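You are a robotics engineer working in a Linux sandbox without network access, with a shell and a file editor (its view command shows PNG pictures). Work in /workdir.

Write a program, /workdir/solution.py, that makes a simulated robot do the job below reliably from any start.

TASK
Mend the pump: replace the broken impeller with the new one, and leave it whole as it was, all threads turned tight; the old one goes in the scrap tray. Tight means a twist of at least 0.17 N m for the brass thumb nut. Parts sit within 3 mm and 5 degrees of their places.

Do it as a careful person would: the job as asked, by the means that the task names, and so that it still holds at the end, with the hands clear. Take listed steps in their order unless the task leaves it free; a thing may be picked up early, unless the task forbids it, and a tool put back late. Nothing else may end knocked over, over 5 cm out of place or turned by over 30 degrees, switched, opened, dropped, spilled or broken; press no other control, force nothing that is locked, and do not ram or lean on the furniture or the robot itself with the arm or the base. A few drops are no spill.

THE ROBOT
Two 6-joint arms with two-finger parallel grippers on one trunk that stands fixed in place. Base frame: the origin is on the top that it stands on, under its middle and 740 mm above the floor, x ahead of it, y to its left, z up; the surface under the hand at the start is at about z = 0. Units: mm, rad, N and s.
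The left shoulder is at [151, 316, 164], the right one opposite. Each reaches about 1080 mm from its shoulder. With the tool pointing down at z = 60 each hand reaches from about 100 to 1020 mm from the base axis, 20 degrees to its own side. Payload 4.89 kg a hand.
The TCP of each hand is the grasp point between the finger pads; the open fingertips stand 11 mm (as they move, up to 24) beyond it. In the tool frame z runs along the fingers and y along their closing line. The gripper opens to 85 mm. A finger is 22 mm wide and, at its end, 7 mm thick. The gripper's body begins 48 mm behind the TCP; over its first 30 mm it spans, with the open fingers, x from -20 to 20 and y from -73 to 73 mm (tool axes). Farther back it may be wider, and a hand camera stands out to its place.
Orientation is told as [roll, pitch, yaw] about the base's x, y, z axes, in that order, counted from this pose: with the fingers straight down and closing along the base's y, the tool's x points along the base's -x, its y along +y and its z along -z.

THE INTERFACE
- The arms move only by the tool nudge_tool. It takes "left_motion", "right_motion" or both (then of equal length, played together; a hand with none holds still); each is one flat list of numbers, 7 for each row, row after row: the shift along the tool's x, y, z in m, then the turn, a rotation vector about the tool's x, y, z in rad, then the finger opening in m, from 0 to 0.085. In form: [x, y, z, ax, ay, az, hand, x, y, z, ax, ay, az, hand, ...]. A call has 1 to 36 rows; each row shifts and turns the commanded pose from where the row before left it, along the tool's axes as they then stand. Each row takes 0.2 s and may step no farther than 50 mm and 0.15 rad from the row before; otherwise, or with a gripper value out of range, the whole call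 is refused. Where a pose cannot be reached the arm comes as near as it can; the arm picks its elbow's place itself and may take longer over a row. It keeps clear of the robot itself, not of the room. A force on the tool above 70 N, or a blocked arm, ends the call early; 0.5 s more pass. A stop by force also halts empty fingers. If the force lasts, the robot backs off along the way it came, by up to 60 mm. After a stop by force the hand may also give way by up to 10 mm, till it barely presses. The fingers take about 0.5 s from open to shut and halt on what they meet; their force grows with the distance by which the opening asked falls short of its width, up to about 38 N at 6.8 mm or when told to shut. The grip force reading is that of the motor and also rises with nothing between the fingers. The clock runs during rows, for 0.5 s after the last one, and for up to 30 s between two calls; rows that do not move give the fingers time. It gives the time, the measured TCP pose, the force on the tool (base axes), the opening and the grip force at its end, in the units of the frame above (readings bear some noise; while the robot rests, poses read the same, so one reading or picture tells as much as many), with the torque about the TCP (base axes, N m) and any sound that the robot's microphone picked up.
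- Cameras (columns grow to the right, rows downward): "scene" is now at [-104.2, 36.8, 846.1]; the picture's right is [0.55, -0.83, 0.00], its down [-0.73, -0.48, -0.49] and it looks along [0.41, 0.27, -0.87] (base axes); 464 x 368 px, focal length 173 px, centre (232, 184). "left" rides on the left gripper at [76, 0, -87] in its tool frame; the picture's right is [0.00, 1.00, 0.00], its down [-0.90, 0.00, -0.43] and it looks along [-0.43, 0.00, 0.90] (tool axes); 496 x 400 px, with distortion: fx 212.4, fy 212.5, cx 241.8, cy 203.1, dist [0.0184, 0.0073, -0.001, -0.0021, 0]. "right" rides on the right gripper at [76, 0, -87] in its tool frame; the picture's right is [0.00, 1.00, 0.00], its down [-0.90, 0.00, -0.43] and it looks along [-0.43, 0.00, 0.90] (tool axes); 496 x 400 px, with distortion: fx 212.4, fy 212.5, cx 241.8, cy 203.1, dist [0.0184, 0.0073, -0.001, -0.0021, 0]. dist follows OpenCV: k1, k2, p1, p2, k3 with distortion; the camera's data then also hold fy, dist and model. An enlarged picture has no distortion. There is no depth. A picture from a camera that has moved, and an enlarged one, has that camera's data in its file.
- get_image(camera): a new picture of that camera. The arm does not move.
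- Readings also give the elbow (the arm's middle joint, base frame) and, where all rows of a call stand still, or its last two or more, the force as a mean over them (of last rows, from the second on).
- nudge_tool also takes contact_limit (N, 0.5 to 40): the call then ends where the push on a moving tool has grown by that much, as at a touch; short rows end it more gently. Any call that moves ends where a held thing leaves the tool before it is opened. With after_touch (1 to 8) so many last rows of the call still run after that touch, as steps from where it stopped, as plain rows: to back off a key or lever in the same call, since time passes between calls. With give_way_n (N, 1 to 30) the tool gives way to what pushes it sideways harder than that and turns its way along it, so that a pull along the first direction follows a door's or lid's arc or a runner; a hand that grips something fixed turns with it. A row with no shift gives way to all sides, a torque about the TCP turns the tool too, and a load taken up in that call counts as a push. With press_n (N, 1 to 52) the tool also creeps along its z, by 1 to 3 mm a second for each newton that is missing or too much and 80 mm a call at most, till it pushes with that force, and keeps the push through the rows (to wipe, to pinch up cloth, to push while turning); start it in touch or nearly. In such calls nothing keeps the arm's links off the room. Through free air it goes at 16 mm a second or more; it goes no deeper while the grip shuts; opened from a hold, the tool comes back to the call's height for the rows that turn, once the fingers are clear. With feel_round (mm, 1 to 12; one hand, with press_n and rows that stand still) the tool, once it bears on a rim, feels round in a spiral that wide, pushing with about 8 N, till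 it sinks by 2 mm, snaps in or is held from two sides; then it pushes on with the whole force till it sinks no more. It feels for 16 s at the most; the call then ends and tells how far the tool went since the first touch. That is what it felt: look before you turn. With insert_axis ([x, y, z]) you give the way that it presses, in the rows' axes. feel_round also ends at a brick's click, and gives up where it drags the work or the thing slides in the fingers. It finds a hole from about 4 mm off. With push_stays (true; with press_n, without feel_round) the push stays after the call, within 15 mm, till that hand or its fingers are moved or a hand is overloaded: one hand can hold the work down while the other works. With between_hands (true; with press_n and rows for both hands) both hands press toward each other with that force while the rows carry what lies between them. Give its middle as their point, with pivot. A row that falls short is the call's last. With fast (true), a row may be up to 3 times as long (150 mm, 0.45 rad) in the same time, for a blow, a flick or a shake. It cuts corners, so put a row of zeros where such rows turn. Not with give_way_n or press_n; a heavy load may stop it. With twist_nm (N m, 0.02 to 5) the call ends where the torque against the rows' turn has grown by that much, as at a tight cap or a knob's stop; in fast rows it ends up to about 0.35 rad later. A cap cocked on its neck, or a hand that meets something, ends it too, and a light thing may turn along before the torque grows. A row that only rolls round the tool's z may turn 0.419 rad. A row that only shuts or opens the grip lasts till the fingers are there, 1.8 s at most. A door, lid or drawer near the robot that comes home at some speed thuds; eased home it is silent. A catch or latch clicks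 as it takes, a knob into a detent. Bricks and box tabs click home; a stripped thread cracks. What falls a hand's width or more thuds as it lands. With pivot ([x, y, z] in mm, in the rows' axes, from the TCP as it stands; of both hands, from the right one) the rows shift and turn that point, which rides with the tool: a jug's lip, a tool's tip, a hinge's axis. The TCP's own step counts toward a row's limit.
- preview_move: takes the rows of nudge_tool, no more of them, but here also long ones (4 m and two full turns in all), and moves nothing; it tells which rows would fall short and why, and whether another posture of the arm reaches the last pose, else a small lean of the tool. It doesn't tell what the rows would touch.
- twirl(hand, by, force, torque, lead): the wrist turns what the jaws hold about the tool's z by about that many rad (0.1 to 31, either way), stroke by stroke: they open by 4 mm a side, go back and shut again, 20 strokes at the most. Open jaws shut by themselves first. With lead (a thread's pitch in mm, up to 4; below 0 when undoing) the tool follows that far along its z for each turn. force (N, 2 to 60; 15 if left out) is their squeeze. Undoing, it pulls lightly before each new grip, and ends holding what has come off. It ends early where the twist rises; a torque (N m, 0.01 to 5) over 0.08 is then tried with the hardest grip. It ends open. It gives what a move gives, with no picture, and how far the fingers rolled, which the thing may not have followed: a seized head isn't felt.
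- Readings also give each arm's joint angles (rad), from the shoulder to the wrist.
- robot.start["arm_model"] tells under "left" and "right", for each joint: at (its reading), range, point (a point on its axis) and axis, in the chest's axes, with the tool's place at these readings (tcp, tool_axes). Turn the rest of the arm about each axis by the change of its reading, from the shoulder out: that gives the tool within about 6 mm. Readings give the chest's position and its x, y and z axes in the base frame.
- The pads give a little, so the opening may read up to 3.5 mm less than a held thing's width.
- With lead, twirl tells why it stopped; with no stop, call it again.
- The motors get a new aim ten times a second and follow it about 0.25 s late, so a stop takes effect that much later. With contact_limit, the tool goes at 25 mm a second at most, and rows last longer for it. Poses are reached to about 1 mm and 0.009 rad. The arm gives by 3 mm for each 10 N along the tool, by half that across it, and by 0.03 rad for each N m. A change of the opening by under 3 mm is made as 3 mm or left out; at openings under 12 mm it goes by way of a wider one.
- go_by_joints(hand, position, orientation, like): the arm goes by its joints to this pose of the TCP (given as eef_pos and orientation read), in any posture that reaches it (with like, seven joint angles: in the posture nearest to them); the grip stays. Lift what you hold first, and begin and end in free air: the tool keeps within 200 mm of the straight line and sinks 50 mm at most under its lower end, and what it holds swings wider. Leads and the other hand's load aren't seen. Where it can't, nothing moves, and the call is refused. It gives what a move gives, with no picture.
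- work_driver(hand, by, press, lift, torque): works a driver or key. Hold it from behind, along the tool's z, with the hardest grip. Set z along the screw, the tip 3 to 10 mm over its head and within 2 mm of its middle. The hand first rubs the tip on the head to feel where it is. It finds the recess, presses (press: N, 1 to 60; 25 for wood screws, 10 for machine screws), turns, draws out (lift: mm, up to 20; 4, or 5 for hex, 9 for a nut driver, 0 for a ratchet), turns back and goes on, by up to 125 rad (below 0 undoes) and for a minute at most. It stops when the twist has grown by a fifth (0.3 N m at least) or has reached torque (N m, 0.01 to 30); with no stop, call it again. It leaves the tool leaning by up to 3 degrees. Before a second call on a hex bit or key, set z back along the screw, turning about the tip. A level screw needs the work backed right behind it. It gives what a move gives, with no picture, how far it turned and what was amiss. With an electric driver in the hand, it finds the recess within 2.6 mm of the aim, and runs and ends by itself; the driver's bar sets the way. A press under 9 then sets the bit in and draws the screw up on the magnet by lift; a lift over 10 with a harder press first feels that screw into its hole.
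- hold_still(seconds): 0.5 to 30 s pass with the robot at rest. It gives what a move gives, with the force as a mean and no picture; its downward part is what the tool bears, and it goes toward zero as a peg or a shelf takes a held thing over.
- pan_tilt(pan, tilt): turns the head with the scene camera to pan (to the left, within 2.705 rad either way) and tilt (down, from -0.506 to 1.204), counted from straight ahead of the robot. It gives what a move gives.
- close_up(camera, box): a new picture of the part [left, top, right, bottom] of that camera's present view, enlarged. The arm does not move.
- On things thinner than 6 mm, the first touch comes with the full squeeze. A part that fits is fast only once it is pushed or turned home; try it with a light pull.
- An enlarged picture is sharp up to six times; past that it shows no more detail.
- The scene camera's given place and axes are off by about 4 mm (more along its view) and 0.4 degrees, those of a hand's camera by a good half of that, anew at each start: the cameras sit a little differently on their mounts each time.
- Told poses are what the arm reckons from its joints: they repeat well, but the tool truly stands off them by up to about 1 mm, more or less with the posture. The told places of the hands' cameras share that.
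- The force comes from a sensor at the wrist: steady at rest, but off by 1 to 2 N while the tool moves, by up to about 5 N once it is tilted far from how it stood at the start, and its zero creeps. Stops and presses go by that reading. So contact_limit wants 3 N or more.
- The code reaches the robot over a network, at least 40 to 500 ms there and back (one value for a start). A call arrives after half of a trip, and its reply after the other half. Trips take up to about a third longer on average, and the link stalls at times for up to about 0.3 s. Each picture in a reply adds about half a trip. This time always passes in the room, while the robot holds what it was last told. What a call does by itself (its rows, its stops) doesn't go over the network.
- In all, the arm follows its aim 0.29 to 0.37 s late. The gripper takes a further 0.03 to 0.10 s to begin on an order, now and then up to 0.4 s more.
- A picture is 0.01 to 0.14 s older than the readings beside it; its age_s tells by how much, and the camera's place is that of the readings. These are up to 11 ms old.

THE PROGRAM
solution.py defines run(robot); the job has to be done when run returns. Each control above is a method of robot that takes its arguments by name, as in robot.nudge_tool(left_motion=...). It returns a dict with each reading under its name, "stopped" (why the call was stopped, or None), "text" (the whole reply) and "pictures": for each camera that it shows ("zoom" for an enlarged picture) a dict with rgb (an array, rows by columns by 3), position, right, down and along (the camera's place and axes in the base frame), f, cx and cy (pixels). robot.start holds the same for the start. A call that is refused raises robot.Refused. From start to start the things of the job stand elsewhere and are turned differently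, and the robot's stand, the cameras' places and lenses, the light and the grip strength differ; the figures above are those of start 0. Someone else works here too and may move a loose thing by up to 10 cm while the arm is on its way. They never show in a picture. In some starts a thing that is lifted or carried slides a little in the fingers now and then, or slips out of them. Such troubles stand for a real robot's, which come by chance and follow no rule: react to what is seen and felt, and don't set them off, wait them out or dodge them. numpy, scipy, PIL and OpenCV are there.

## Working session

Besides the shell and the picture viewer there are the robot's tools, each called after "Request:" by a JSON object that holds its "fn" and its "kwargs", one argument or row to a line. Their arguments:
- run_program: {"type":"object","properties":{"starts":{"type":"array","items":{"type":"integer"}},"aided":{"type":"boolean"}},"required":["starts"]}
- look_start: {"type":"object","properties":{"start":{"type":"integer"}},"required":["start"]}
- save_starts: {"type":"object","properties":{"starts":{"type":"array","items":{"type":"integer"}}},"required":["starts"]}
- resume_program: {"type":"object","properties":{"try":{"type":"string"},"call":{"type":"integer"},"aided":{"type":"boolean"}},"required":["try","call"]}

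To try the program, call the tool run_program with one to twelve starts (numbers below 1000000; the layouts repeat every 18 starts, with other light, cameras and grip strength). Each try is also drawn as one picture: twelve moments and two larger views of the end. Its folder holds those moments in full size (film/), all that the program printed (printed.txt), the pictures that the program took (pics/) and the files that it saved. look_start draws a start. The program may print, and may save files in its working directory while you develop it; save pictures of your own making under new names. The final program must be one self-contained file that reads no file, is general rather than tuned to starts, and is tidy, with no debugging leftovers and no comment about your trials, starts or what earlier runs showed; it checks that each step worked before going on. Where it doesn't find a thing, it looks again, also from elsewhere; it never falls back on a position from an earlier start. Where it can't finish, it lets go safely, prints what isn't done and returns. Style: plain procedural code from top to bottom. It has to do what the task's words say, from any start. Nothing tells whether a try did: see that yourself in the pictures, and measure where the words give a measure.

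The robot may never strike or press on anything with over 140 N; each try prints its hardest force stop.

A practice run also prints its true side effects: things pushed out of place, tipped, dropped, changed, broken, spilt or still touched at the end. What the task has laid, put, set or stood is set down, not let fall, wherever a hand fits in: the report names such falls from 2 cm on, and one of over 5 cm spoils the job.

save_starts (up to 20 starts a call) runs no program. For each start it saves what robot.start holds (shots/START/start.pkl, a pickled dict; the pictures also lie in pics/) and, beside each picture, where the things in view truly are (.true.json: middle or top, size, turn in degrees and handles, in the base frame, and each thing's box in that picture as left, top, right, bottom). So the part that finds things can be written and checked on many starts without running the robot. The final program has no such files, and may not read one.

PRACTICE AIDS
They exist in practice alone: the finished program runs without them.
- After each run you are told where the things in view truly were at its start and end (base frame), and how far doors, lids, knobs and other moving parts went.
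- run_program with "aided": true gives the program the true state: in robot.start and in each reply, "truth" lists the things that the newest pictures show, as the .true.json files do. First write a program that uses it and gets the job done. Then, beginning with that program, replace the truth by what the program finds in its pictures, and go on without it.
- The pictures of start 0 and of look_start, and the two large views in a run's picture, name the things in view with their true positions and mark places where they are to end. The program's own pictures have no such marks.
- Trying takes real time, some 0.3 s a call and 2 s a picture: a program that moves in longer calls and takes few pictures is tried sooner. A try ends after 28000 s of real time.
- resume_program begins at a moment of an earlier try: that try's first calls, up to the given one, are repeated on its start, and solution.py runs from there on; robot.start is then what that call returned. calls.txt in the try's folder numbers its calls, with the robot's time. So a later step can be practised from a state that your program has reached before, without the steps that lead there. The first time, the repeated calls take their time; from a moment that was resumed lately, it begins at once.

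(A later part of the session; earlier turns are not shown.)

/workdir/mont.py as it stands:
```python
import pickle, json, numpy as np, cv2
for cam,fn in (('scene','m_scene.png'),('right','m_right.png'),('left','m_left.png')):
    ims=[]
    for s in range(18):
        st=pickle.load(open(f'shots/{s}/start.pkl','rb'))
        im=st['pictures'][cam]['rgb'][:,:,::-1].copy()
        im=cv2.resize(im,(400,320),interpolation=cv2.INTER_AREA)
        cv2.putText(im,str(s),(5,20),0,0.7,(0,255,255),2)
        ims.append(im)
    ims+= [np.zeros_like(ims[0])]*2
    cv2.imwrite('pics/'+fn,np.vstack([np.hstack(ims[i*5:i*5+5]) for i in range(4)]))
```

View /workdir/pics/a.png

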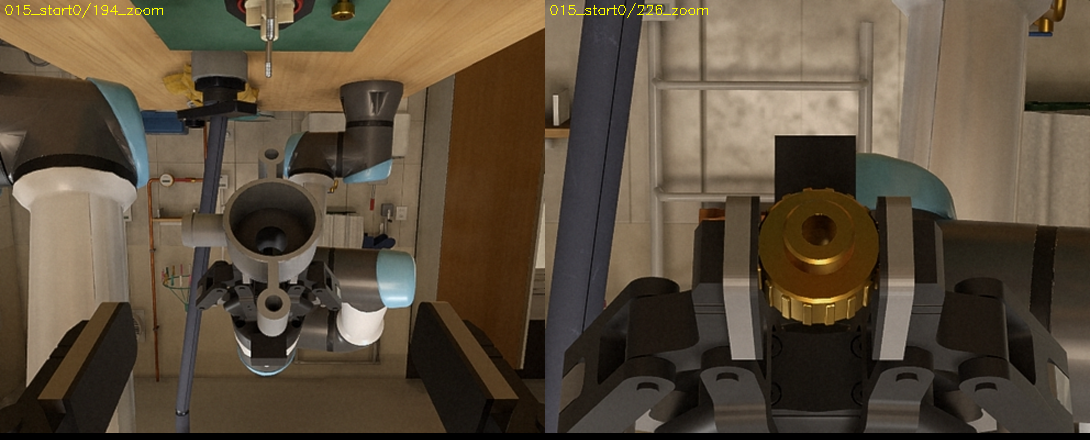

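```bash
cd /workdir; ls; ls dev; cat dev/base.py; cat dev/mk.sh
```

```text
dev
mont.py
pics
runs
shots
solution.py
start0
survey.py
base.py
e1.py
e10.py
e11.py
e12.py
e2.py
e3.py
e4.py
e5.py
e6.py
e7.py
e8.py
e9.py
mk.sh
mont.py
s1.py
import numpy as np, cv2, pickle
from scipy.spatial.transform import Rotation as Rot
R0=np.diag([-1.,1.,-1.])
class S: pass
LOG=open('moves.txt','w')
def rot_of(rpy): return Rot.from_euler('xyz',rpy).as_matrix()@R0
def rpy_of(R): return Rot.from_matrix(R@R0).as_euler('xyz')
def down(yaw): return rot_of([0,0,yaw])
def pose(r,h='right'): return np.array(r[h+'_eef_pos'],float), rot_of(r[h+'_orientation'])
def rows_to(p,R,p1,R1,op,step=40.,turn=0.14,nmin=1):
    rv=Rot.from_matrix(R.T@R1).as_rotvec()
    n=int(max(nmin,np.ceil(np.linalg.norm(p1-p)/step),np.ceil(np.linalg.norm(rv)/turn)))
    out=[];Rc=R.copy();d=(p1-p)/n
    for i in range(n):
        out.append(list(Rc.T@d/1000)+list(rv/n)+[op/1000])
        Rc=Rc@Rot.from_rotvec(rv/n).as_matrix()
    return out
def brief(r,h='right'):
    return f"t={r['t']} p={r[h+'_eef_pos']} o={r[h+'_orientation']} F={r[h+'_contact_force']} T={r[h+'_wrist_torque']} op={r[h+'_opening']} g={r[h+'_grasp_force']} {str(r['stopped'] or '')[:70]}"
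def nudge(robot,rows,h='right',**k):
    for i in range(0,len(rows),36):
        r=robot.nudge_tool(**{h+'_motion':[float(x) for row in rows[i:i+36] for x in row]},**k)
        S.r=r
        if r['stopped']: break
    print('  ',brief(r,h),file=LOG,flush=True)
    return r
def go(robot,p1,R1,op,h='right',step=40.,turn=0.14,**k):
    p,R=pose(S.r,h)
    return nudge(robot,rows_to(p,R,np.array(p1,float),R1,op,step,turn),h,**k)
def project(pic,P):
    P=np.atleast_2d(np.array(P,float))-pic['position']
    z=P@pic['along'];x=P@pic['right']/z;y=P@pic['down']/z
    if 'dist' in pic:
        k1,k2,p1,p2,k3=pic['dist'];r2=x*x+y*y;g=1+k1*r2+k2*r2*r2+k3*r2**3
        x,y=x*g+2*p1*x*y+p2*(r2+2*x*x),y*g+p1*(r2+2*y*y)+2*p2*x*y
    return np.c_[pic['cx']+pic['f']*x,pic['cy']+pic.get('fy',pic['f'])*y]
def cam_pose_for(target,dist,azim,elev):
    """tool pose so the camera looks at target from azim/elev"""
    a=-np.array([np.cos(elev)*np.cos(azim),np.cos(elev)*np.sin(azim),np.sin(elev)])
    right=np.array([np.sin(azim),-np.cos(azim),0.])
    dn=np.cross(a,right)
    Ct=np.array([[0,1,0],[-0.9025,0,-0.4308],[-0.4308,0,0.9025]]).T
    return a,right,dn
def zoom(robot,P,half,cam='right',pic=None):
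    pic=pic or S.r['pictures'][cam]
    u,v=project(pic,P)[0]
    H,W=pic['rgb'].shape[:2]; u=np.clip(u,half,W-half); v=np.clip(v,half*.8,H-half*.8)
    r=robot.close_up(camera=cam,box=[int(u-half),int(v-half*0.8),int(u+half),int(v+half*0.8)])
    return r
def truth(r,name):
    return [t for t in r.get('truth',[]) if t['name']==name]
def tail(r):
    t=r['text'].split('\n'); i=[k for k,l in enumerate(t) if l.startswith('head pan')][0]
    return t[i+1:]
def shift(robot,d,op,n=1,still=0,**k):
    p,R=pose(S.r)
    v=R.T@np.array(d,float)/1000/n
    return nudge(robot,[list(v)+[0,0,0,op/1000]]*n+[[0,0,0,0,0,0,op/1000]]*still,**k)
def roll_rows(a,op):
    n=int(np.ceil(abs(a)/0.415))
    return [[0,0,0,0,0,a/n,op/1000]]*n
def still(op,n=1): return [[0,0,0,0,0,0,op/1000]]*n
def yaw_now(): return rpy_of(pose(S.r)[1])[2]
def j6(): return S.r['right_joint angles'][6]
def roll_to_j6(robot,q,op):
    if abs(q-j6())>0.01: return nudge(robot,roll_rows(q-j6(),op))
def roll_to_yaw(robot,yaw,op):
    d=-((yaw-yaw_now()+np.pi)%(2*np.pi)-np.pi)
    q=j6()+d
    if q>3.0: q-=2*np.pi
    if q<-3.0: q+=2*np.pi
    return roll_to_j6(robot,q,op)
def fine(robot,p,op,yaw=None,tol=0.6,n=3):
    yaw=yaw_now() if yaw is None else yaw
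    for i in range(n):
        go(robot,p,down(yaw),op)
        if np.linalg.norm((pose(S.r)[0]-p)[:2])<tol: break
def snap(robot,P=None,half=60):
    r=robot.get_image(camera='right'); pic=r['pictures']['right']
    if P is not None: zoom(robot,P,half,pic=pic)
    return r
def show(r,*names):
    for t in r.get('truth',[]):
        if any(n in t['name'] for n in names): print('   TRUE',t['name'],t.get('centre'),t['yaw'],t.get('tilt'),t.get('foot_top_z'))
def flat(rows): return [float(x) for row in rows for x in row]
def prev(robot,p,R,h='right',op=30):
    return robot.preview_move(**{h+'_motion':flat(rows_to(*pose(S.r,h),np.array(p,float),R,op,step=80,turn=0.3))})['text']
def lshift(robot,d,op,n=1,still=0,**k):
    p,R=pose(S.r,'left')
    v=R.T@np.array(d,float)/1000/n
    return nudge(robot,[list(v)+[0,0,0,op/1000]]*n+[[0,0,0,0,0,0,op/1000]]*still,h='left',**k)
#!/bin/bash
cd /workdir; cat dev/base.py dev/$1.py > solution.py
```

```bash
cd /workdir; cat dev/e6.py; echo ------; cat dev/e9.py; echo ------; cat dev/e10.py; echo -----; cat dev/e11.py; echo ----; cat dev/s1.py; nproc; free -g
```

```text
def undo(robot,N,spot):
    go(robot,N+[0,0,190],down(yaw_now()),36)
    roll_to_j6(robot,2.95,36)
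    fine(robot,N+[0,0,138.5],36)
    for k in range(10):
        if k<5:
            r=nudge(robot,still(0,2)+roll_rows(-5.8,0)+still(0,1)+[[0,0,-0.00092,0,0,0,0]]+still(36,1)+roll_rows(5.8,36))
            continue
        r=nudge(robot,still(0,2)+roll_rows(-5.8,0)+still(0,3))
        z0=pose(r)[0][2]
        r=shift(robot,(0,0,4),0,n=2,still=3); print(k,r.get('right_mean force'),pose(r)[0][2]-z0)
        if r['right_mean force'][2]>-3: break
        r=nudge(robot,[[0,0,0.003,0,0,0,0]]+still(36,1)+roll_rows(5.8,36))
    shift(robot,(0,0,40),0,n=4)
    r=snap(robot,N+[0,0,118],42); show(r,'nut')
    go(robot,np.r_[spot,190],down(yaw_now()),0)
    roll_to_yaw(robot,np.pi/4,0)
    go(robot,np.r_[spot,50],down(np.pi/4),0)
    go(robot,np.r_[spot,35],down(np.pi/4),0,step=1.0,contact_limit=3)
    nudge(robot,still(40,2))
    shift(robot,(0,0,50),40,n=2)
    r=snap(robot,np.r_[spot,20],42); show(r,'nut')
    shift(robot,(0,0,110),40,n=3)
def run(robot):
    S.r=robot.start
    undo(robot,np.array([315.2,195.0,0]),(300,60))
    undo(robot,np.array([388.0,268.0,0]),(370,110))
    C=np.array([350,230,0.])
    go(robot,C+[0,0,200],down(np.pi/4),45)
    snap(robot,C+[0,0,110],90)
    fine(robot,C+[0,0,139],45)
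    nudge(robot,still(0,3))
    shift(robot,(0,0,10),0,n=5,still=3)
    shift(robot,(0,0,50),0,n=5,still=3)
    r=snap(robot); show(r,'housing','impeller','motor')
    spot=np.array([170,30,0.])
    go(robot,spot+[0,0,200],down(np.pi/4),0)
    go(robot,spot+[0,0,85],down(np.pi/4),0)
    go(robot,spot+[0,0,70],down(np.pi/4),0,step=1.0,contact_limit=3)
    nudge(robot,still(45,2))
    shift(robot,(0,0,120),45,n=3)
    r=snap(robot); show(r,'housing','impeller','motor')
    go(robot,C+[0,0,200],down(np.pi/4),45)
    go(robot,C+[0,0,165],down(np.pi/4),85)
    r=snap(robot,C+[0,0,90],90); show(r,'housing','impeller','motor')
    roll_to_yaw(robot,3*np.pi/4,85)
    r=snap(robot,C+[0,0,90],90)
    r=snap(robot,C+[0,0,90],42)
------
def run(robot):
    S.r=robot.start
    C=np.array([350,230,0.]); u=np.array([1,1,0])/2**.5
    roll_to_yaw(robot,np.pi/4,30)
    go(robot,C+[0,0,130],down(np.pi/4),30)
    fine(robot,C+[0,0,115],30)
    nudge(robot,still(0,3))
    th=np.radians(45)
    R=down(-3*np.pi/4)@Rot.from_rotvec([0,-th,0]).as_matrix()
    go(robot,[500,480,300],down(-1.2),24,h='left')
    go(robot,[500,430,250],down(-3*np.pi/4),24,h='left')
    tip=C+u*42+[0,0,74]
    p=tip-R@[11,0,24]
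    go(robot,p-R[:,2]*80+[0,0,6],R,24,h='left')
    go(robot,p+[0,0,6],R,24,h='left')
    lshift(robot,(0,0,-12),24,n=12,contact_limit=5)
    lshift(robot,(0,0,-3),24,n=3,still=2)
    lshift(robot,(0,0,-2),24,n=2,still=2)
    for i in range(12):
        r=shift(robot,(0,0,2),0,n=2,still=2); print('      L',r['left_eef_pos'],r['left_contact_force'],tail(r))
        if i>3 and r['right_contact_force'][2]>-3: break
    r=snap(robot); show(r,'broken','motor')
    if S.r['right_contact_force'][2]<-10: return
    r=shift(robot,(0,0,20),0,n=4)
    lshift(robot,(0,0,10),24,n=2)
    lshift(robot,-R[:,2]*50,24,n=2)
    r=shift(robot,(0,0,100),0,n=4)
    shift(robot,(0,0,60),0,n=2)
    go(robot,C+u*200+[0,0,250],down(-3*np.pi/4)@Rot.from_rotvec([0,-1.3,0]).as_matrix(),85,h='left')
    go(robot,C+u*40+[0,0,270],down(np.pi/4)@Rot.from_rotvec([0,-0.9,0]).as_matrix(),0)
    p,R=pose(S.r)
    r=robot.get_image(camera='left'); zoom(robot,p+R[:,2]*40,42,'left',r['pictures']['left'])
    go(robot,C+[0,0,250],down(np.pi/4),0)
    go(robot,[480,430,300],down(-3*np.pi/4),24,h='left')
    go(robot,[480,560,300],down(-1.5),24,h='left')
    go(robot,[350,700,350],down(0),24,h='left')
    T=np.array([562,371,0.])
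    go(robot,T+[0,0,200],down(np.pi/4),0)
    go(robot,T+[0,0,70],down(np.pi/4),0)
    go(robot,T+[0,0,50],down(np.pi/4),0,step=1.0,contact_limit=3)
    nudge(robot,still(30,2))
    shift(robot,(0,0,150),30,n=4)
    r=snap(robot); show(r,'housing','impeller','motor','tray')
    go(robot,C+[0,0,200],down(np.pi/4),85)
    go(robot,C+[0,0,150],down(np.pi/4),85)
    r=snap(robot,C+[0,0,80],42)
    roll_to_yaw(robot,3*np.pi/4,85)
    r=snap(robot,C+[0,0,80],42)
------
def tp(name,near=None):
    L=[np.array(t['centre']) for t in S.r['truth'] if t['name']==name]
    if near is not None: L.sort(key=lambda p:np.linalg.norm(p[:2]-near))
    return L[0]
def run(robot):
    S.r=robot.start
    C=np.array([350,230,0.]); Y=np.pi/4
    roll_to_yaw(robot,Y,30)
    I=np.array([239,102,0.])
    go(robot,C+[0,0,190],down(Y),30)
    go(robot,I+[0,0,190],down(Y),30)
    go(robot,I+[0,0,70],down(Y),30)
    fine(robot,I+[0,0,52.3],30)
    nudge(robot,still(0,3))
    shift(robot,(0,0,130),0,n=4)
    go(robot,C+[0,0,180],down(Y),0)
    go(robot,C+[0,0,137],down(Y),0)
    fine(robot,C+[0,0,135],0)
    r=snap(robot,C+[0,0,100],50); show(r,'new')
    r=shift(robot,(0,0,-22),0,n=22,contact_limit=4); 
    r=snap(robot); show(r,'new')
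    for i in range(9):
        r=shift(robot,(0,0,-2),0,n=2,still=2); print(tail(r))
        if r['right_contact_force'][2]>45: break
    r=snap(robot); show(r,'new')
    shift(robot,(0,0,r['right_contact_force'][2]*0.3),0,n=4,still=2)
    shift(robot,(0,0,3),0,n=2,still=2)
    shift(robot,(0,0,-3),0,n=2,still=2)
    nudge(robot,still(30,2))
    shift(robot,(0,0,75),45,n=3)
    r=snap(robot,C+[0,0,90],42); show(r,'new')
    H=np.array([170,30,0.])
    go(robot,H+[0,0,190],down(Y),45)
    go(robot,H+[0,0,100],down(Y),45)
    fine(robot,H+[0,0,76.3],45)
    nudge(robot,still(0,3))
    shift(robot,(0,0,125),0,n=4)
    go(robot,C+[0,0,200],down(Y),0)
    fine(robot,C+[0,0,190],0)
    r=snap(robot,C+[0,0,140],120); show(r,'hous')
    r=shift(robot,(0,0,-56),0,n=28,contact_limit=5); 
    r=snap(robot); show(r,'hous')
    r=shift(robot,(0,0,-2),0,n=2,still=2)
    r=snap(robot); show(r,'hous')
-----
def run(robot):
    S.r=robot.start
    C=np.array([350,230,0.]); Y=np.pi/4
    shift(robot,(0,0,12),0,n=4,still=2)
    shift(robot,(0,0,3),0,n=2,still=2)
    shift(robot,(0,0,-2),0,n=2,still=2)
    nudge(robot,still(30,2))
    shift(robot,(0,0,75),45,n=3)
    r=snap(robot,C+[0,0,90],42); show(r,'new')
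    H=np.array([170,30,0.])
    go(robot,H+[0,0,190],down(Y),45)
    go(robot,H+[0,0,100],down(Y),45)
    fine(robot,H+[0,0,76.3],45)
    nudge(robot,still(0,3))
    shift(robot,(0,0,125),0,n=4)
    go(robot,C+[0,0,200],down(Y),0)
    fine(robot,C+[0,0,190],0)
    r=snap(robot,C+[0,0,140],120); show(r,'hous')
    r=shift(robot,(0,0,-56),0,n=28,contact_limit=5); 
    r=snap(robot); show(r,'hous')
    r=shift(robot,(0,0,-2),0,n=2,still=2)
    r=snap(robot); show(r,'hous')
    if pose(S.r)[0][2]>142: return
    nudge(robot,still(45,2))
    shift(robot,(0,0,55),40,n=3)
    r=snap(robot); show(r,'hous')
    Q=np.array([300.5,60.2,0]); N=np.array([315.2,195.2,0])
    go(robot,Q+[0,0,190],down(Y),40)
    go(robot,Q+[0,0,60],down(Y),40)
    fine(robot,Q+[0,0,41.3],40)
    nudge(robot,still(0,3))
    shift(robot,(0,0,130),0,n=4)
    go(robot,N+[0,0,170],down(Y),0)
    roll_to_j6(robot,-2.9,0)
    fine(robot,N+[0,0,155],0)
    r=snap(robot,N+[0,0,125],60); show(r,'nut')
    r=shift(robot,(0,0,-16),0,n=16,contact_limit=4); 
    r=snap(robot); show(r,'nut')
    r=shift(robot,(0,0,-2),0,n=2,still=2)
    r=snap(robot); show(r,'nut')
    for k in range(9):
        r=nudge(robot,roll_rows(5.8,0)+still(0,2),twist_nm=0.12); print(tail(r))
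        show(snap(robot),'nut')
        if r['stopped']: break
        r=nudge(robot,still(36,1)+[[0,0,0.0009,0,0,0,0.036]]+roll_rows(-5.8,36)+still(36,1)+still(0,2))
    print(r['stopped'])
    for i in range(6):
        r=nudge(robot,[[0,0,0,0,0,0.02,0]]+still(0,3)); print(tail(r))
        if abs(r['right_wrist_torque'][2])>0.25: break
----
def run(robot):
    S.r=robot.start
    th=robot.start['truth']
    H=[t for t in th if t['name']=='pump housing'][0]['centre']
    I=np.array([t for t in th if t['name']=='new impeller'][0]['centre'])
    C=np.array([H[0]+7,H[1]-10.7,0.])
    log=[]
    def keep(tag,P=None,half=60):
        r=robot.get_image(camera='right'); pic=r['pictures']['right']
        e=dict(tag=tag,pose=pose(S.r),pic=pic,truth=r['truth'])
        if P is not None: e['zoom']=zoom(robot,P,half,pic=pic)['pictures']['zoom']
        log.append(e)
    go(robot,C+[-30,-60,300],down(np.pi/4),85)
    keep('over')
    go(robot,C+[0,0,195],down(np.pi/4),85)
    for q in (2.9,1.33,-0.24,-1.81):
        roll_to_j6(robot,q,85)
        keep('pump',C+[0,0,128],105)
    go(robot,I*[1,1,0]+[0,0,195],down(np.pi/4),85)
    go(robot,I*[1,1,0]+[0,0,110],down(np.pi/4),85)
    keep('imp',I,42)
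    pickle.dump(log,open('log.pkl','wb'))
2
               total        used        free      shared  buff/cache   available
Mem:               3           0           3           0           0           3
Swap:              0           0           0
```

```bash
cd /workdir; ls runs; ls runs/014_start0 runs/014_start0/pics; cat runs/014_start0/calls.txt | head -30; python3 -c "
import pickle
s=pickle.load(open('shots/0/start.pkl','rb'))
print(s.keys())
for k,v in s['pictures'].items():
    print(k,{a:(b.shape if a=='rgb' else b) for a,b in v.items()})
print(s['arm_model'])
print(s['text'])
"; cat shots/0/pics/000_scene.true.json | head -80
```

```text
002_start0
003_start0
004_start0
005_start0
006_start0
007_start0
008_start0
009_start0
010_start0
011_start0
012_start0
013_start0
014_start0
014_start1
014_start10
014_start12
014_start13
014_start15
014_start16
014_start17
014_start2
014_start3
014_start5
014_start6
015_start0
runs/014_start0:
calls.txt
film
film.png
log.pkl
pics
printed.txt
solution.py

runs/014_start0/pics:
000_left.json
000_left.png
000_right.json
000_right.png
000_scene.json
000_scene.png
002_right.json
002_right.png
006_right.json
006_right.png
007_zoom.json
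007_zoom.png
009_right.json
009_right.png
010_zoom.json
010_zoom.png
012_right.json
012_right.png
013_zoom.json
013_zoom.png
016_right.json
016_right.png
017_zoom.json
017_zoom.png
021_right.json
021_right.png
022_zoom.json
022_zoom.png
1 2.0 s nudge_tool
2 2.1 s get_image
3 3.8 s nudge_tool
4 5.9 s nudge_tool
5 6.1 s get_image
6 6.2 s close_up
7 7.9 s nudge_tool
8 8.0 s get_image
9 8.1 s close_up
10 9.7 s nudge_tool
11 9.8 s get_image
12 10.0 s close_up
13 11.6 s nudge_tool
14 11.7 s get_image
15 11.9 s close_up
16 15.7 s nudge_tool
17 17.0 s nudge_tool
18 17.1 s get_image
19 17.3 s close_up
dict_keys(['stopped', 'text', 't', 'left_eef_pos', 'left_orientation', 'left_contact_force', 'left_wrist_torque', 'left_opening', 'left_grasp_force', 'left_joint angles', 'left_elbow', 'right_eef_pos', 'right_orientation', 'right_contact_force', 'right_wrist_torque', 'right_opening', 'right_grasp_force', 'right_joint angles', 'right_elbow', 'chest position', 'chest axes', 'head pan, tilt', 'pictures', 'arm_model'])
scene {'position': array([-104.2,   36.8,  846.1]), 'right': array([ 0.5514, -0.8343,  0.    ]), 'down': array([-0.7251, -0.4793, -0.4944]), 'along': array([ 0.4125,  0.2726, -0.8692]), 'f': 173.0, 'cx': 232.0, 'cy': 184.0, 'age_s': 0.026, 'rgb': (368, 464, 3)}
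right {'position': array([311.1,  33.6, 403. ]), 'right': array([-1.0e-04,  1.0e+00, -1.8e-03]), 'down': array([9.025e-01, 8.000e-04, 4.308e-01]), 'along': array([ 0.4308, -0.0016, -0.9025]), 'f': 212.4, 'cx': 241.8, 'cy': 203.1, 'fy': 212.5, 'dist': array([ 0.0184,  0.0073, -0.001 , -0.0021,  0.    ]), 'model': 'radial', 'age_s': 0.03, 'rgb': (400, 496, 3)}
left {'position': array([377. , 588.5, 394.9]), 'right': array([ 0.0019,  1.    , -0.0027]), 'down': array([ 9.033e-01, -5.000e-04,  4.292e-01]), 'along': array([ 0.4292, -0.0033, -0.9033]), 'f': 212.4, 'cx': 241.8, 'cy': 203.1, 'fy': 212.5, 'dist': array([ 0.0184,  0.0073, -0.001 , -0.0021,  0.    ]), 'model': 'radial', 'age_s': 0.029, 'rgb': (400, 496, 3)}
{'left': {'at': [-0.72152, -0.20106, 0.00017, 1.85145, 1.64811, 1.57202, -0.72361], 'range': [[-2.96706, 2.96706], [-1.65806, 1.95477], [0.0, 0.0], [0.03491, 2.86234], [-1.15192, 4.76475], [-2.96706, 2.96706], [-3.05433, 3.05433]], 'point': [[60.0, 420.0, 0.0], [151.1, 316.4, 0.0], [151.1, 316.4, 0.0], [0.9, 358.7, 416.5], [294.3, 616.8, 385.3], [378.2, 521.4, 385.3], [453.0, 587.4, 285.1]], 'axis': [[0.0, 0.0, -1.0], [-0.6605, 0.7508, 0.0], [0.0, 0.0, 0.0], [-0.6605, 0.7508, 0.0], [0.6605, -0.7508, 0.0], [0.7508, 0.6605, -0.0023], [0.0025, 0.0006, 1.0]], 'slides': [False, False, False, False, False, False, False], 'tcp': [452.6, 587.3, 143.0], 'tool_axes': [[-1.0, 0.0022, 0.0025], [0.0022, 1.0, -0.0006], [-0.0025, -0.0006, -1.0]]}, 'right': {'at': [0.70389, 0.12217, 0.0, 1.52001, 1.64218, 1.5701, 0.70407], 'range': [[-2.96706, 2.96706], [-1.65806, 1.95477], [0.0, 0.0], [0.03491, 2.86234], [-1.15192, 4.76475], [-2.96706, 2.96706], [-3.05433, 3.05433]], 'point': [[60.0, -420.0, 0.0], [-29.3, -314.8, 0.0], [-29.3, -314.8, 0.0], [94.9, -381.2, 421.9], [393.0, -128.1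, 393.9], [310.8, -31.3, 393.9], [387.0, 33.5, 294.0]], 'axis': [[0.0, 0.0, 1.0], [-0.6472, 0.7623, 0.0], [0.0, 0.0, 0.0], [-0.6472, 0.7623, 0.0], [0.6472, -0.7623, 0.0], [-0.7623, -0.6472, -0.0001], [-0.0004, 0.0005, -1.0]], 'slides': [False, False, False, False, False, False, False], 'tcp': [386.9, 33.6, 151.9], 'tool_axes': [[-1.0, 0.0001, 0.0004], [0.0001, 1.0, 0.0005], [-0.0004, 0.0005, -1.0]]}}
t: 0.0
left_eef_pos: [452.7, 587.4, 307.0]
left_orientation: [0.0, 0.002, -0.002]
left_contact_force: [0.2, -0.4, 0.3]
left_wrist_torque: [0.06, 0.03, 0.0]
left_opening: 85.2
left_grasp_force: 0.1
left_joint angles: [-0.721, -0.201, 0.0, 1.852, 1.648, 1.573, -0.724]
left_elbow: [1.0, 359.1, 580.0]
right_eef_pos: [386.9, 33.6, 316.0]
right_orientation: [0.0, 0.0, 0.0]
right_contact_force: [0.0, -0.1, -0.1]
right_wrist_torque: [0.01, -0.01, 0.0]
right_opening: 85.2
right_grasp_force: 0.0
right_joint angles: [0.703, 0.122, 0.0, 1.52, 1.642, 1.571, 0.703]
right_elbow: [95.0, -380.9, 585.9]
chest position: [-0.1, -0.0, 164.2]
chest axes: [[1.0, 0.0002, 0.0], [-0.0002, 1.0, 0.0], [0.0, 0.0, 1.0]]
head pan, tilt: [0.585, 1.054]
{"time_s": 0.0, "things": [{"name": "pump housing", "centre": [343.0, 241.0, 105.0], "size": [121.0, 86.0, 61.0], "yaw": -135.0, "tilt": 0, "foot_top_z": [74.0, 135.0], "box": [239, 166, 257, 187]}, {"name": "new impeller", "centre": [239.0, 102.0, 24.0], "size": [38.0, 38.0, 26.0], "yaw": 151.0, "tilt": 0, "foot_top_z": [11.0, 37.0], "box": [256, 208, 263, 215]}, {"name": "brass thumb nut", "centre": [388.0, 268.0, 116.0], "size": [25.0, 25.0, 17.0], "yaw": -135.0, "tilt": 0, "foot_top_z": [108.0, 125.0]}, {"name": "brass thumb nut", "centre": [315.0, 195.0, 116.0], "size": [25.0, 25.0, 17.0], "yaw": -135.0, "tilt": 0, "foot_top_z": [108.0, 125.0]}, {"name":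 "pump scrap", "top": [562.0, 371.0, 15.0], "size": [104.0, 79.0], "yaw": -135.0}, {"name": "drain pump motor", "centre": [350.0, 230.0, 65.0], "size": [150.0, 110.0, 107.0], "yaw": -135.0, "tilt": 0, "foot_top_z": [11.0, 118.0], "box": [237, 168, 263, 197]}, {"name": "green work board", "centre": [343.0, 237.0, 9.0], "size": [700.0, 300.0, 18.0], "yaw": -135.0, "tilt": 0, "foot_top_z": [0.0, 18.0], "box": [219, 135, 297, 256]}, {"name": "scrap tray", "centre": [562.0, 371.0, 22.0], "size": [110.0, 85.0, 22.0], "yaw": -135.0, "tilt": 0, "foot_top_z": [11.0, 33.0], "box": [239, 139, 256, 156]}]}
```

View /workdir/start0/pics/000_scene.png

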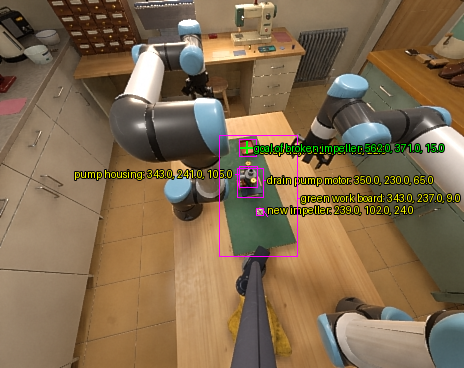

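```bash
cd /workdir; cat dev/mont.py; F=""; for s in 0 1 2 3 5 6 10 12 13 15 16 17; do F="$F runs/014_start$s/pics/002_right.png"; done; ls $F >/dev/null; python3 dev/mont.py pics/m_over.png 4 0.85 $F; F=""; for s in 0 1 2 3 4 5 6 7 8 9 10 11 12 13 14 15 16 17; do F="$F shots/$s/pics/000_scene.png"; done;  python3 dev/mont.py pics/m_scene.png 5 0.8 $F
```

```text
import sys,cv2,numpy as np
out=sys.argv[1];cols=int(sys.argv[2]);sc=float(sys.argv[3]);fs=sys.argv[4:]
W,H=int(496*sc),int(400*sc)
ims=[]
for f in fs:
    im=cv2.imread(f)
    k=min(W/im.shape[1],H/im.shape[0])
    im=cv2.resize(im,None,fx=k,fy=k,interpolation=cv2.INTER_CUBIC if k>1 else cv2.INTER_AREA)[:H,:W]
    c=np.zeros((H,W,3),np.uint8);c[:im.shape[0],:im.shape[1]]=im
    cv2.putText(c,'/'.join(f.split('/')[-3:]).replace('/pics','').replace('.png',''),(4,14),0,0.45,(0,255,255),1)
    ims.append(c)
while len(ims)%cols: ims.append(np.zeros_like(ims[0]))
cv2.imwrite(out,np.vstack([np.hstack(ims[i:i+cols]) for i in range(0,len(ims),cols)]))
```

View /workdir/pics/m_over.png

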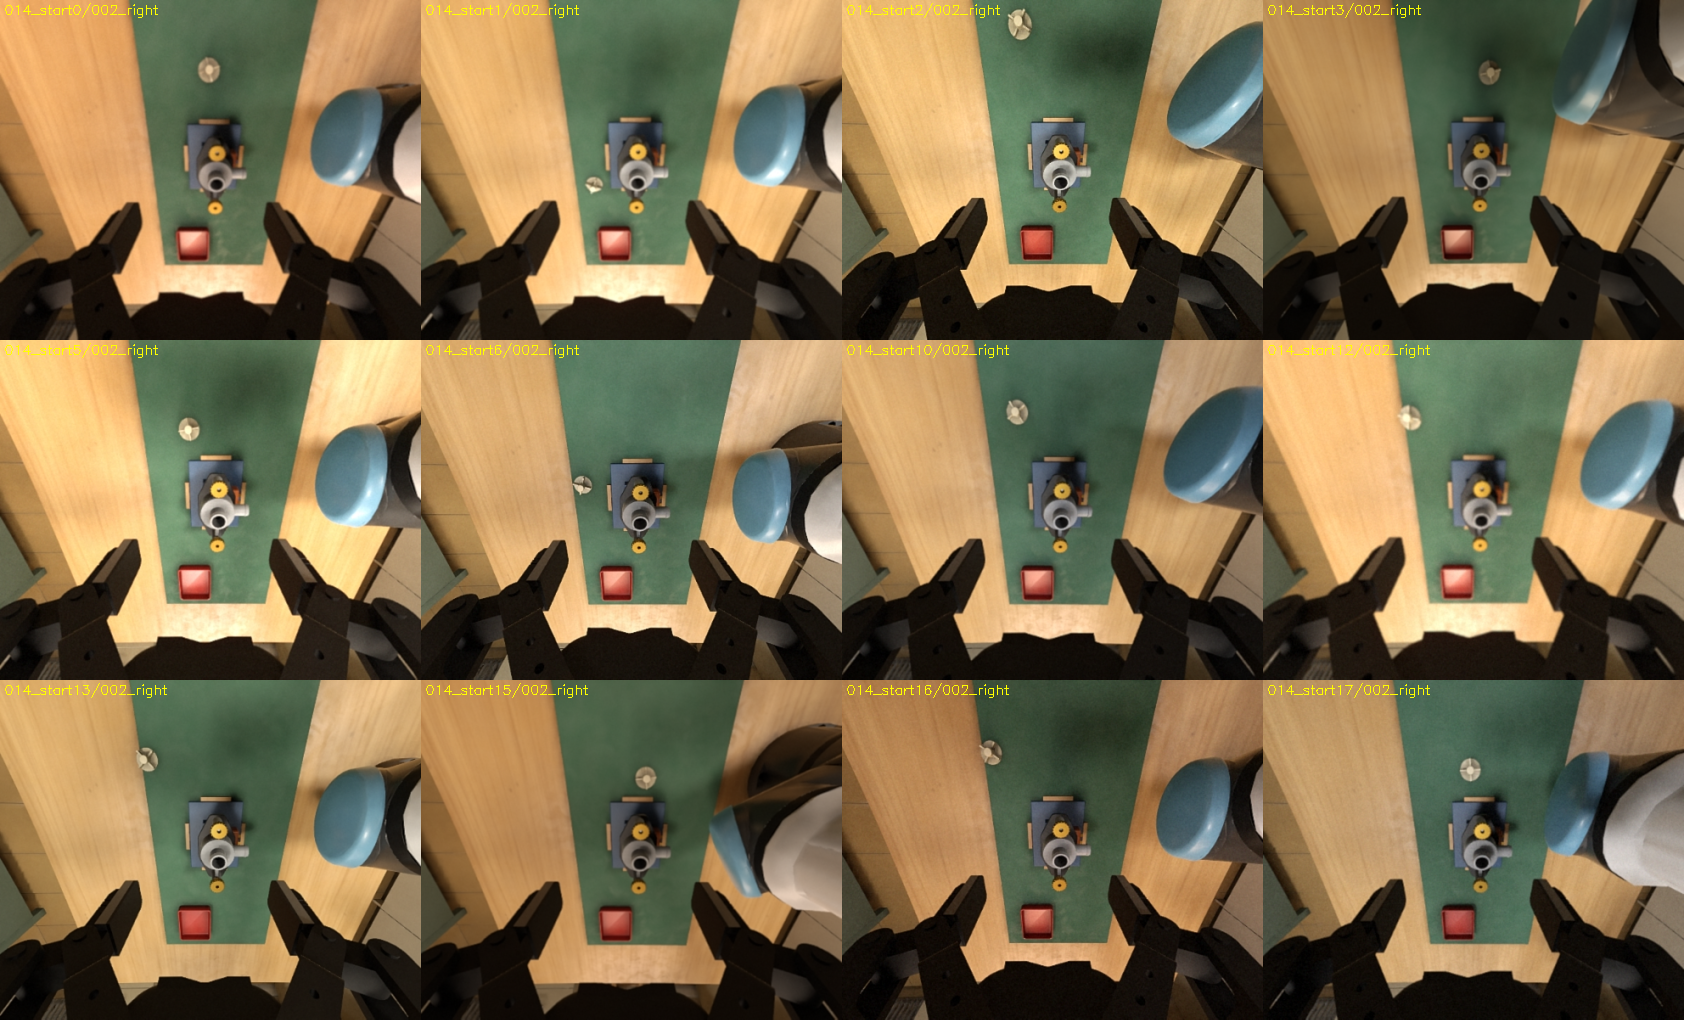

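View /workdir/pics/m_scene.png

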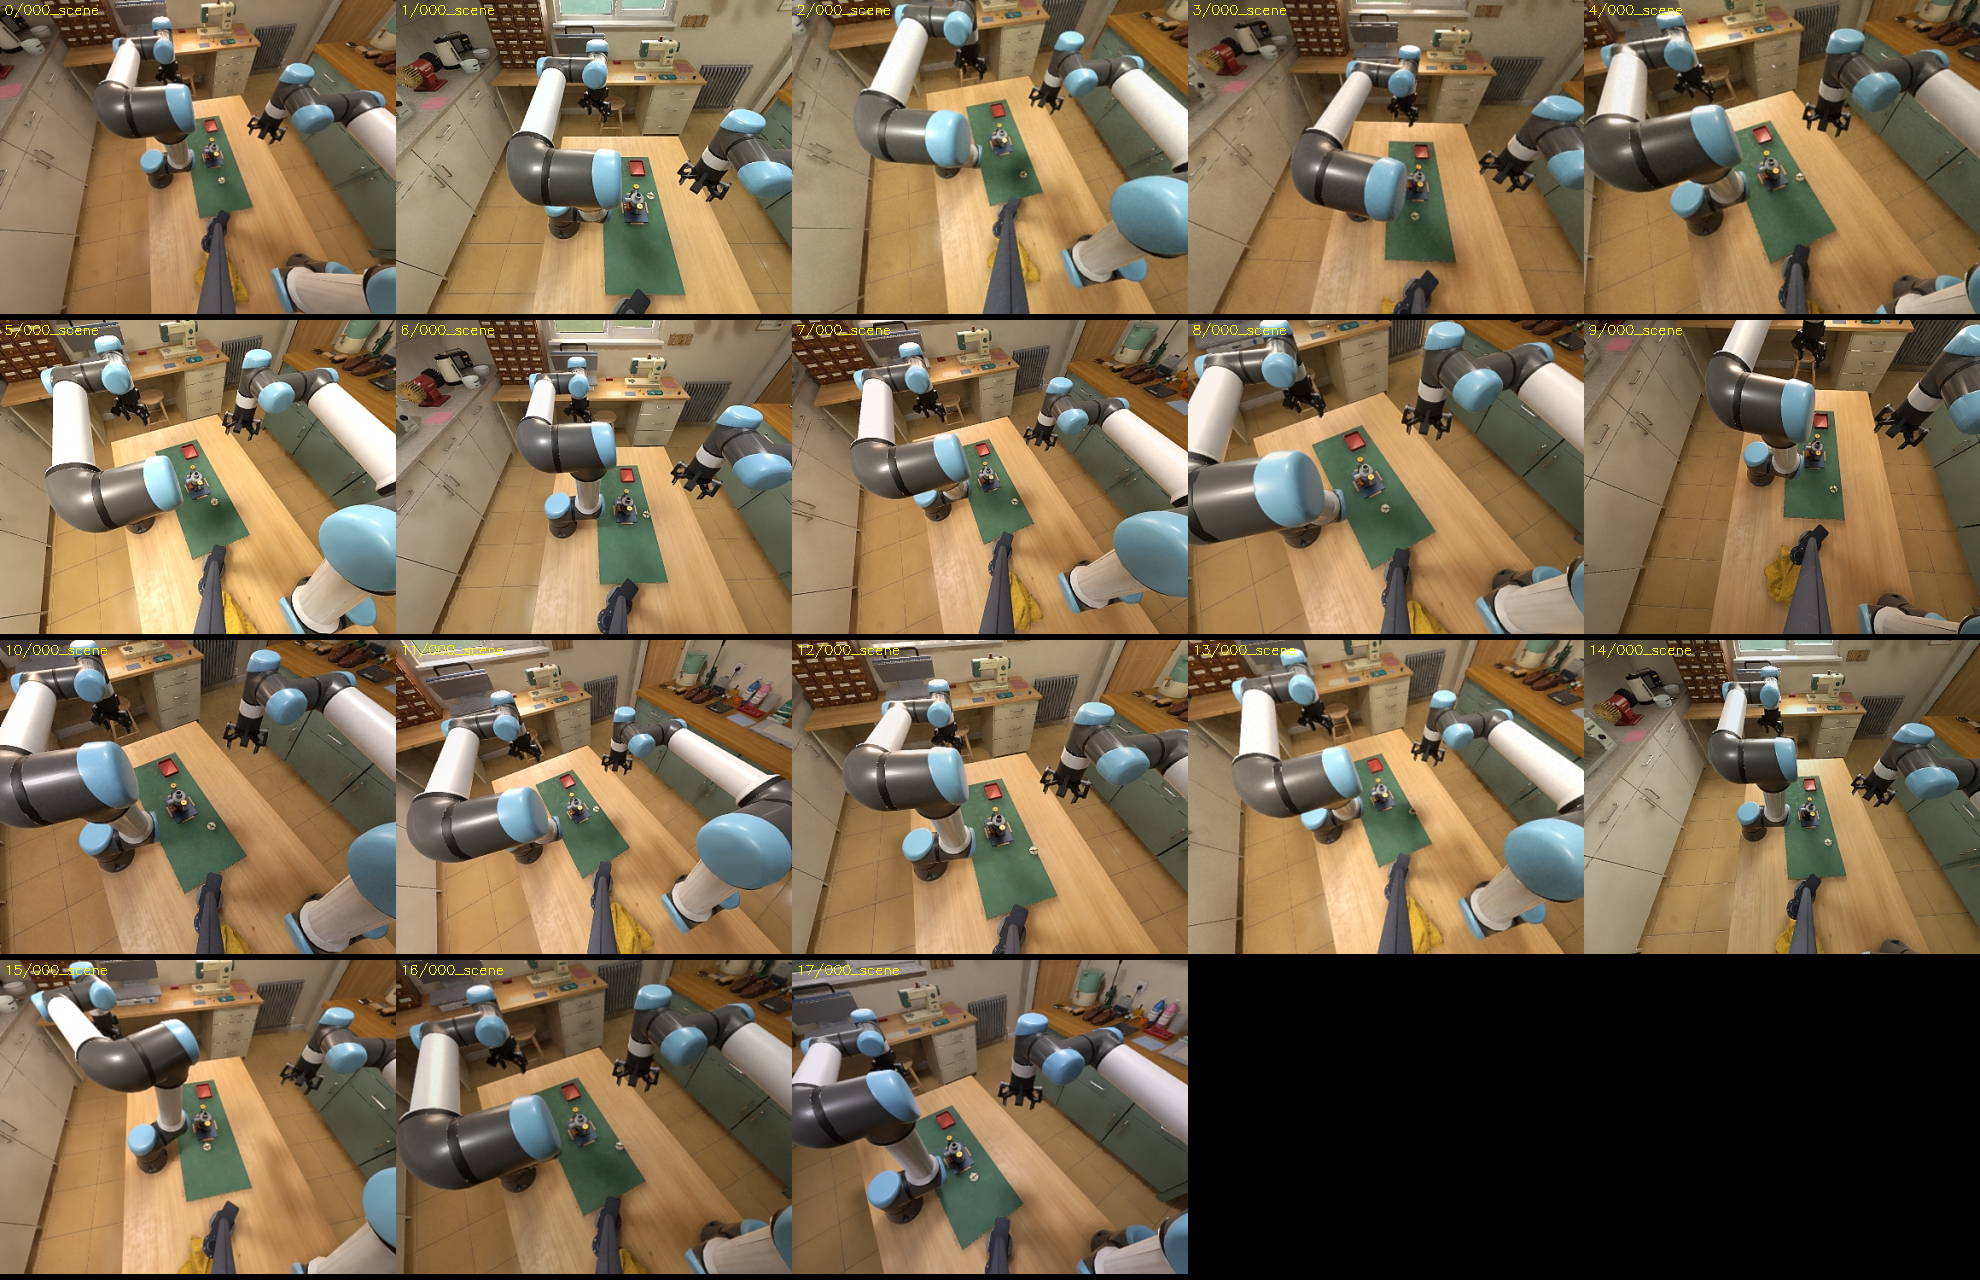

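```bash
cd /workdir; F=""; for s in 0 2 12 15; do for k in 007 010 013 017; do F="$F $(ls runs/014_start$s/pics/*_zoom.png | sed -n "$((${#k}>0?0:0))p" 2>/dev/null)"; done; done; F=""; for s in 0 2 12 15; do F="$F $(ls runs/014_start$s/pics/*_zoom.png | head -4)"; done; python3 dev/mont.py pics/m_pump.png 4 0.9 $F; F=""; for s in 0 1 2 5 6 10 12 13 16 17; do F="$F $(ls runs/014_start$s/pics/*_zoom.png | tail -1)"; done; python3 dev/mont.py pics/m_imp.png 5 0.7 $F; ls runs/007_start0/pics runs/011_start0/pics runs/012_start0/pics runs/013_start0/pics runs/015_start0/pics | grep png | tr '\n' ' '
```

```text
000_left.png 000_right.png 000_scene.png 025_right.png 026_zoom.png 035_right.png 036_zoom.png 061_right.png 062_zoom.png 070_right.png 071_zoom.png 075_right.png 076_zoom.png 082_right.png 089_right.png 092_right.png 093_zoom.png 095_right.png 096_zoom.png 097_right.png 098_zoom.png 115_right.png 124_left.png 125_zoom.png 141_right.png 144_right.png 145_zoom.png 147_right.png 148_zoom.png 149_zoom.png 164_right.png 165_zoom.png 167_right.png 178_right.png 184_right.png 185_zoom.png 196_right.png 197_zoom.png 200_right.png 202_right.png 205_right.png 216_right.png 217_zoom.png 219_right.png 221_right.png 223_right.png 227_right.png 230_right.png 234_right.png 237_right.png 240_right.png 244_right.png 193_left.png 194_zoom.png 225_left.png 226_zoom.png 
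```

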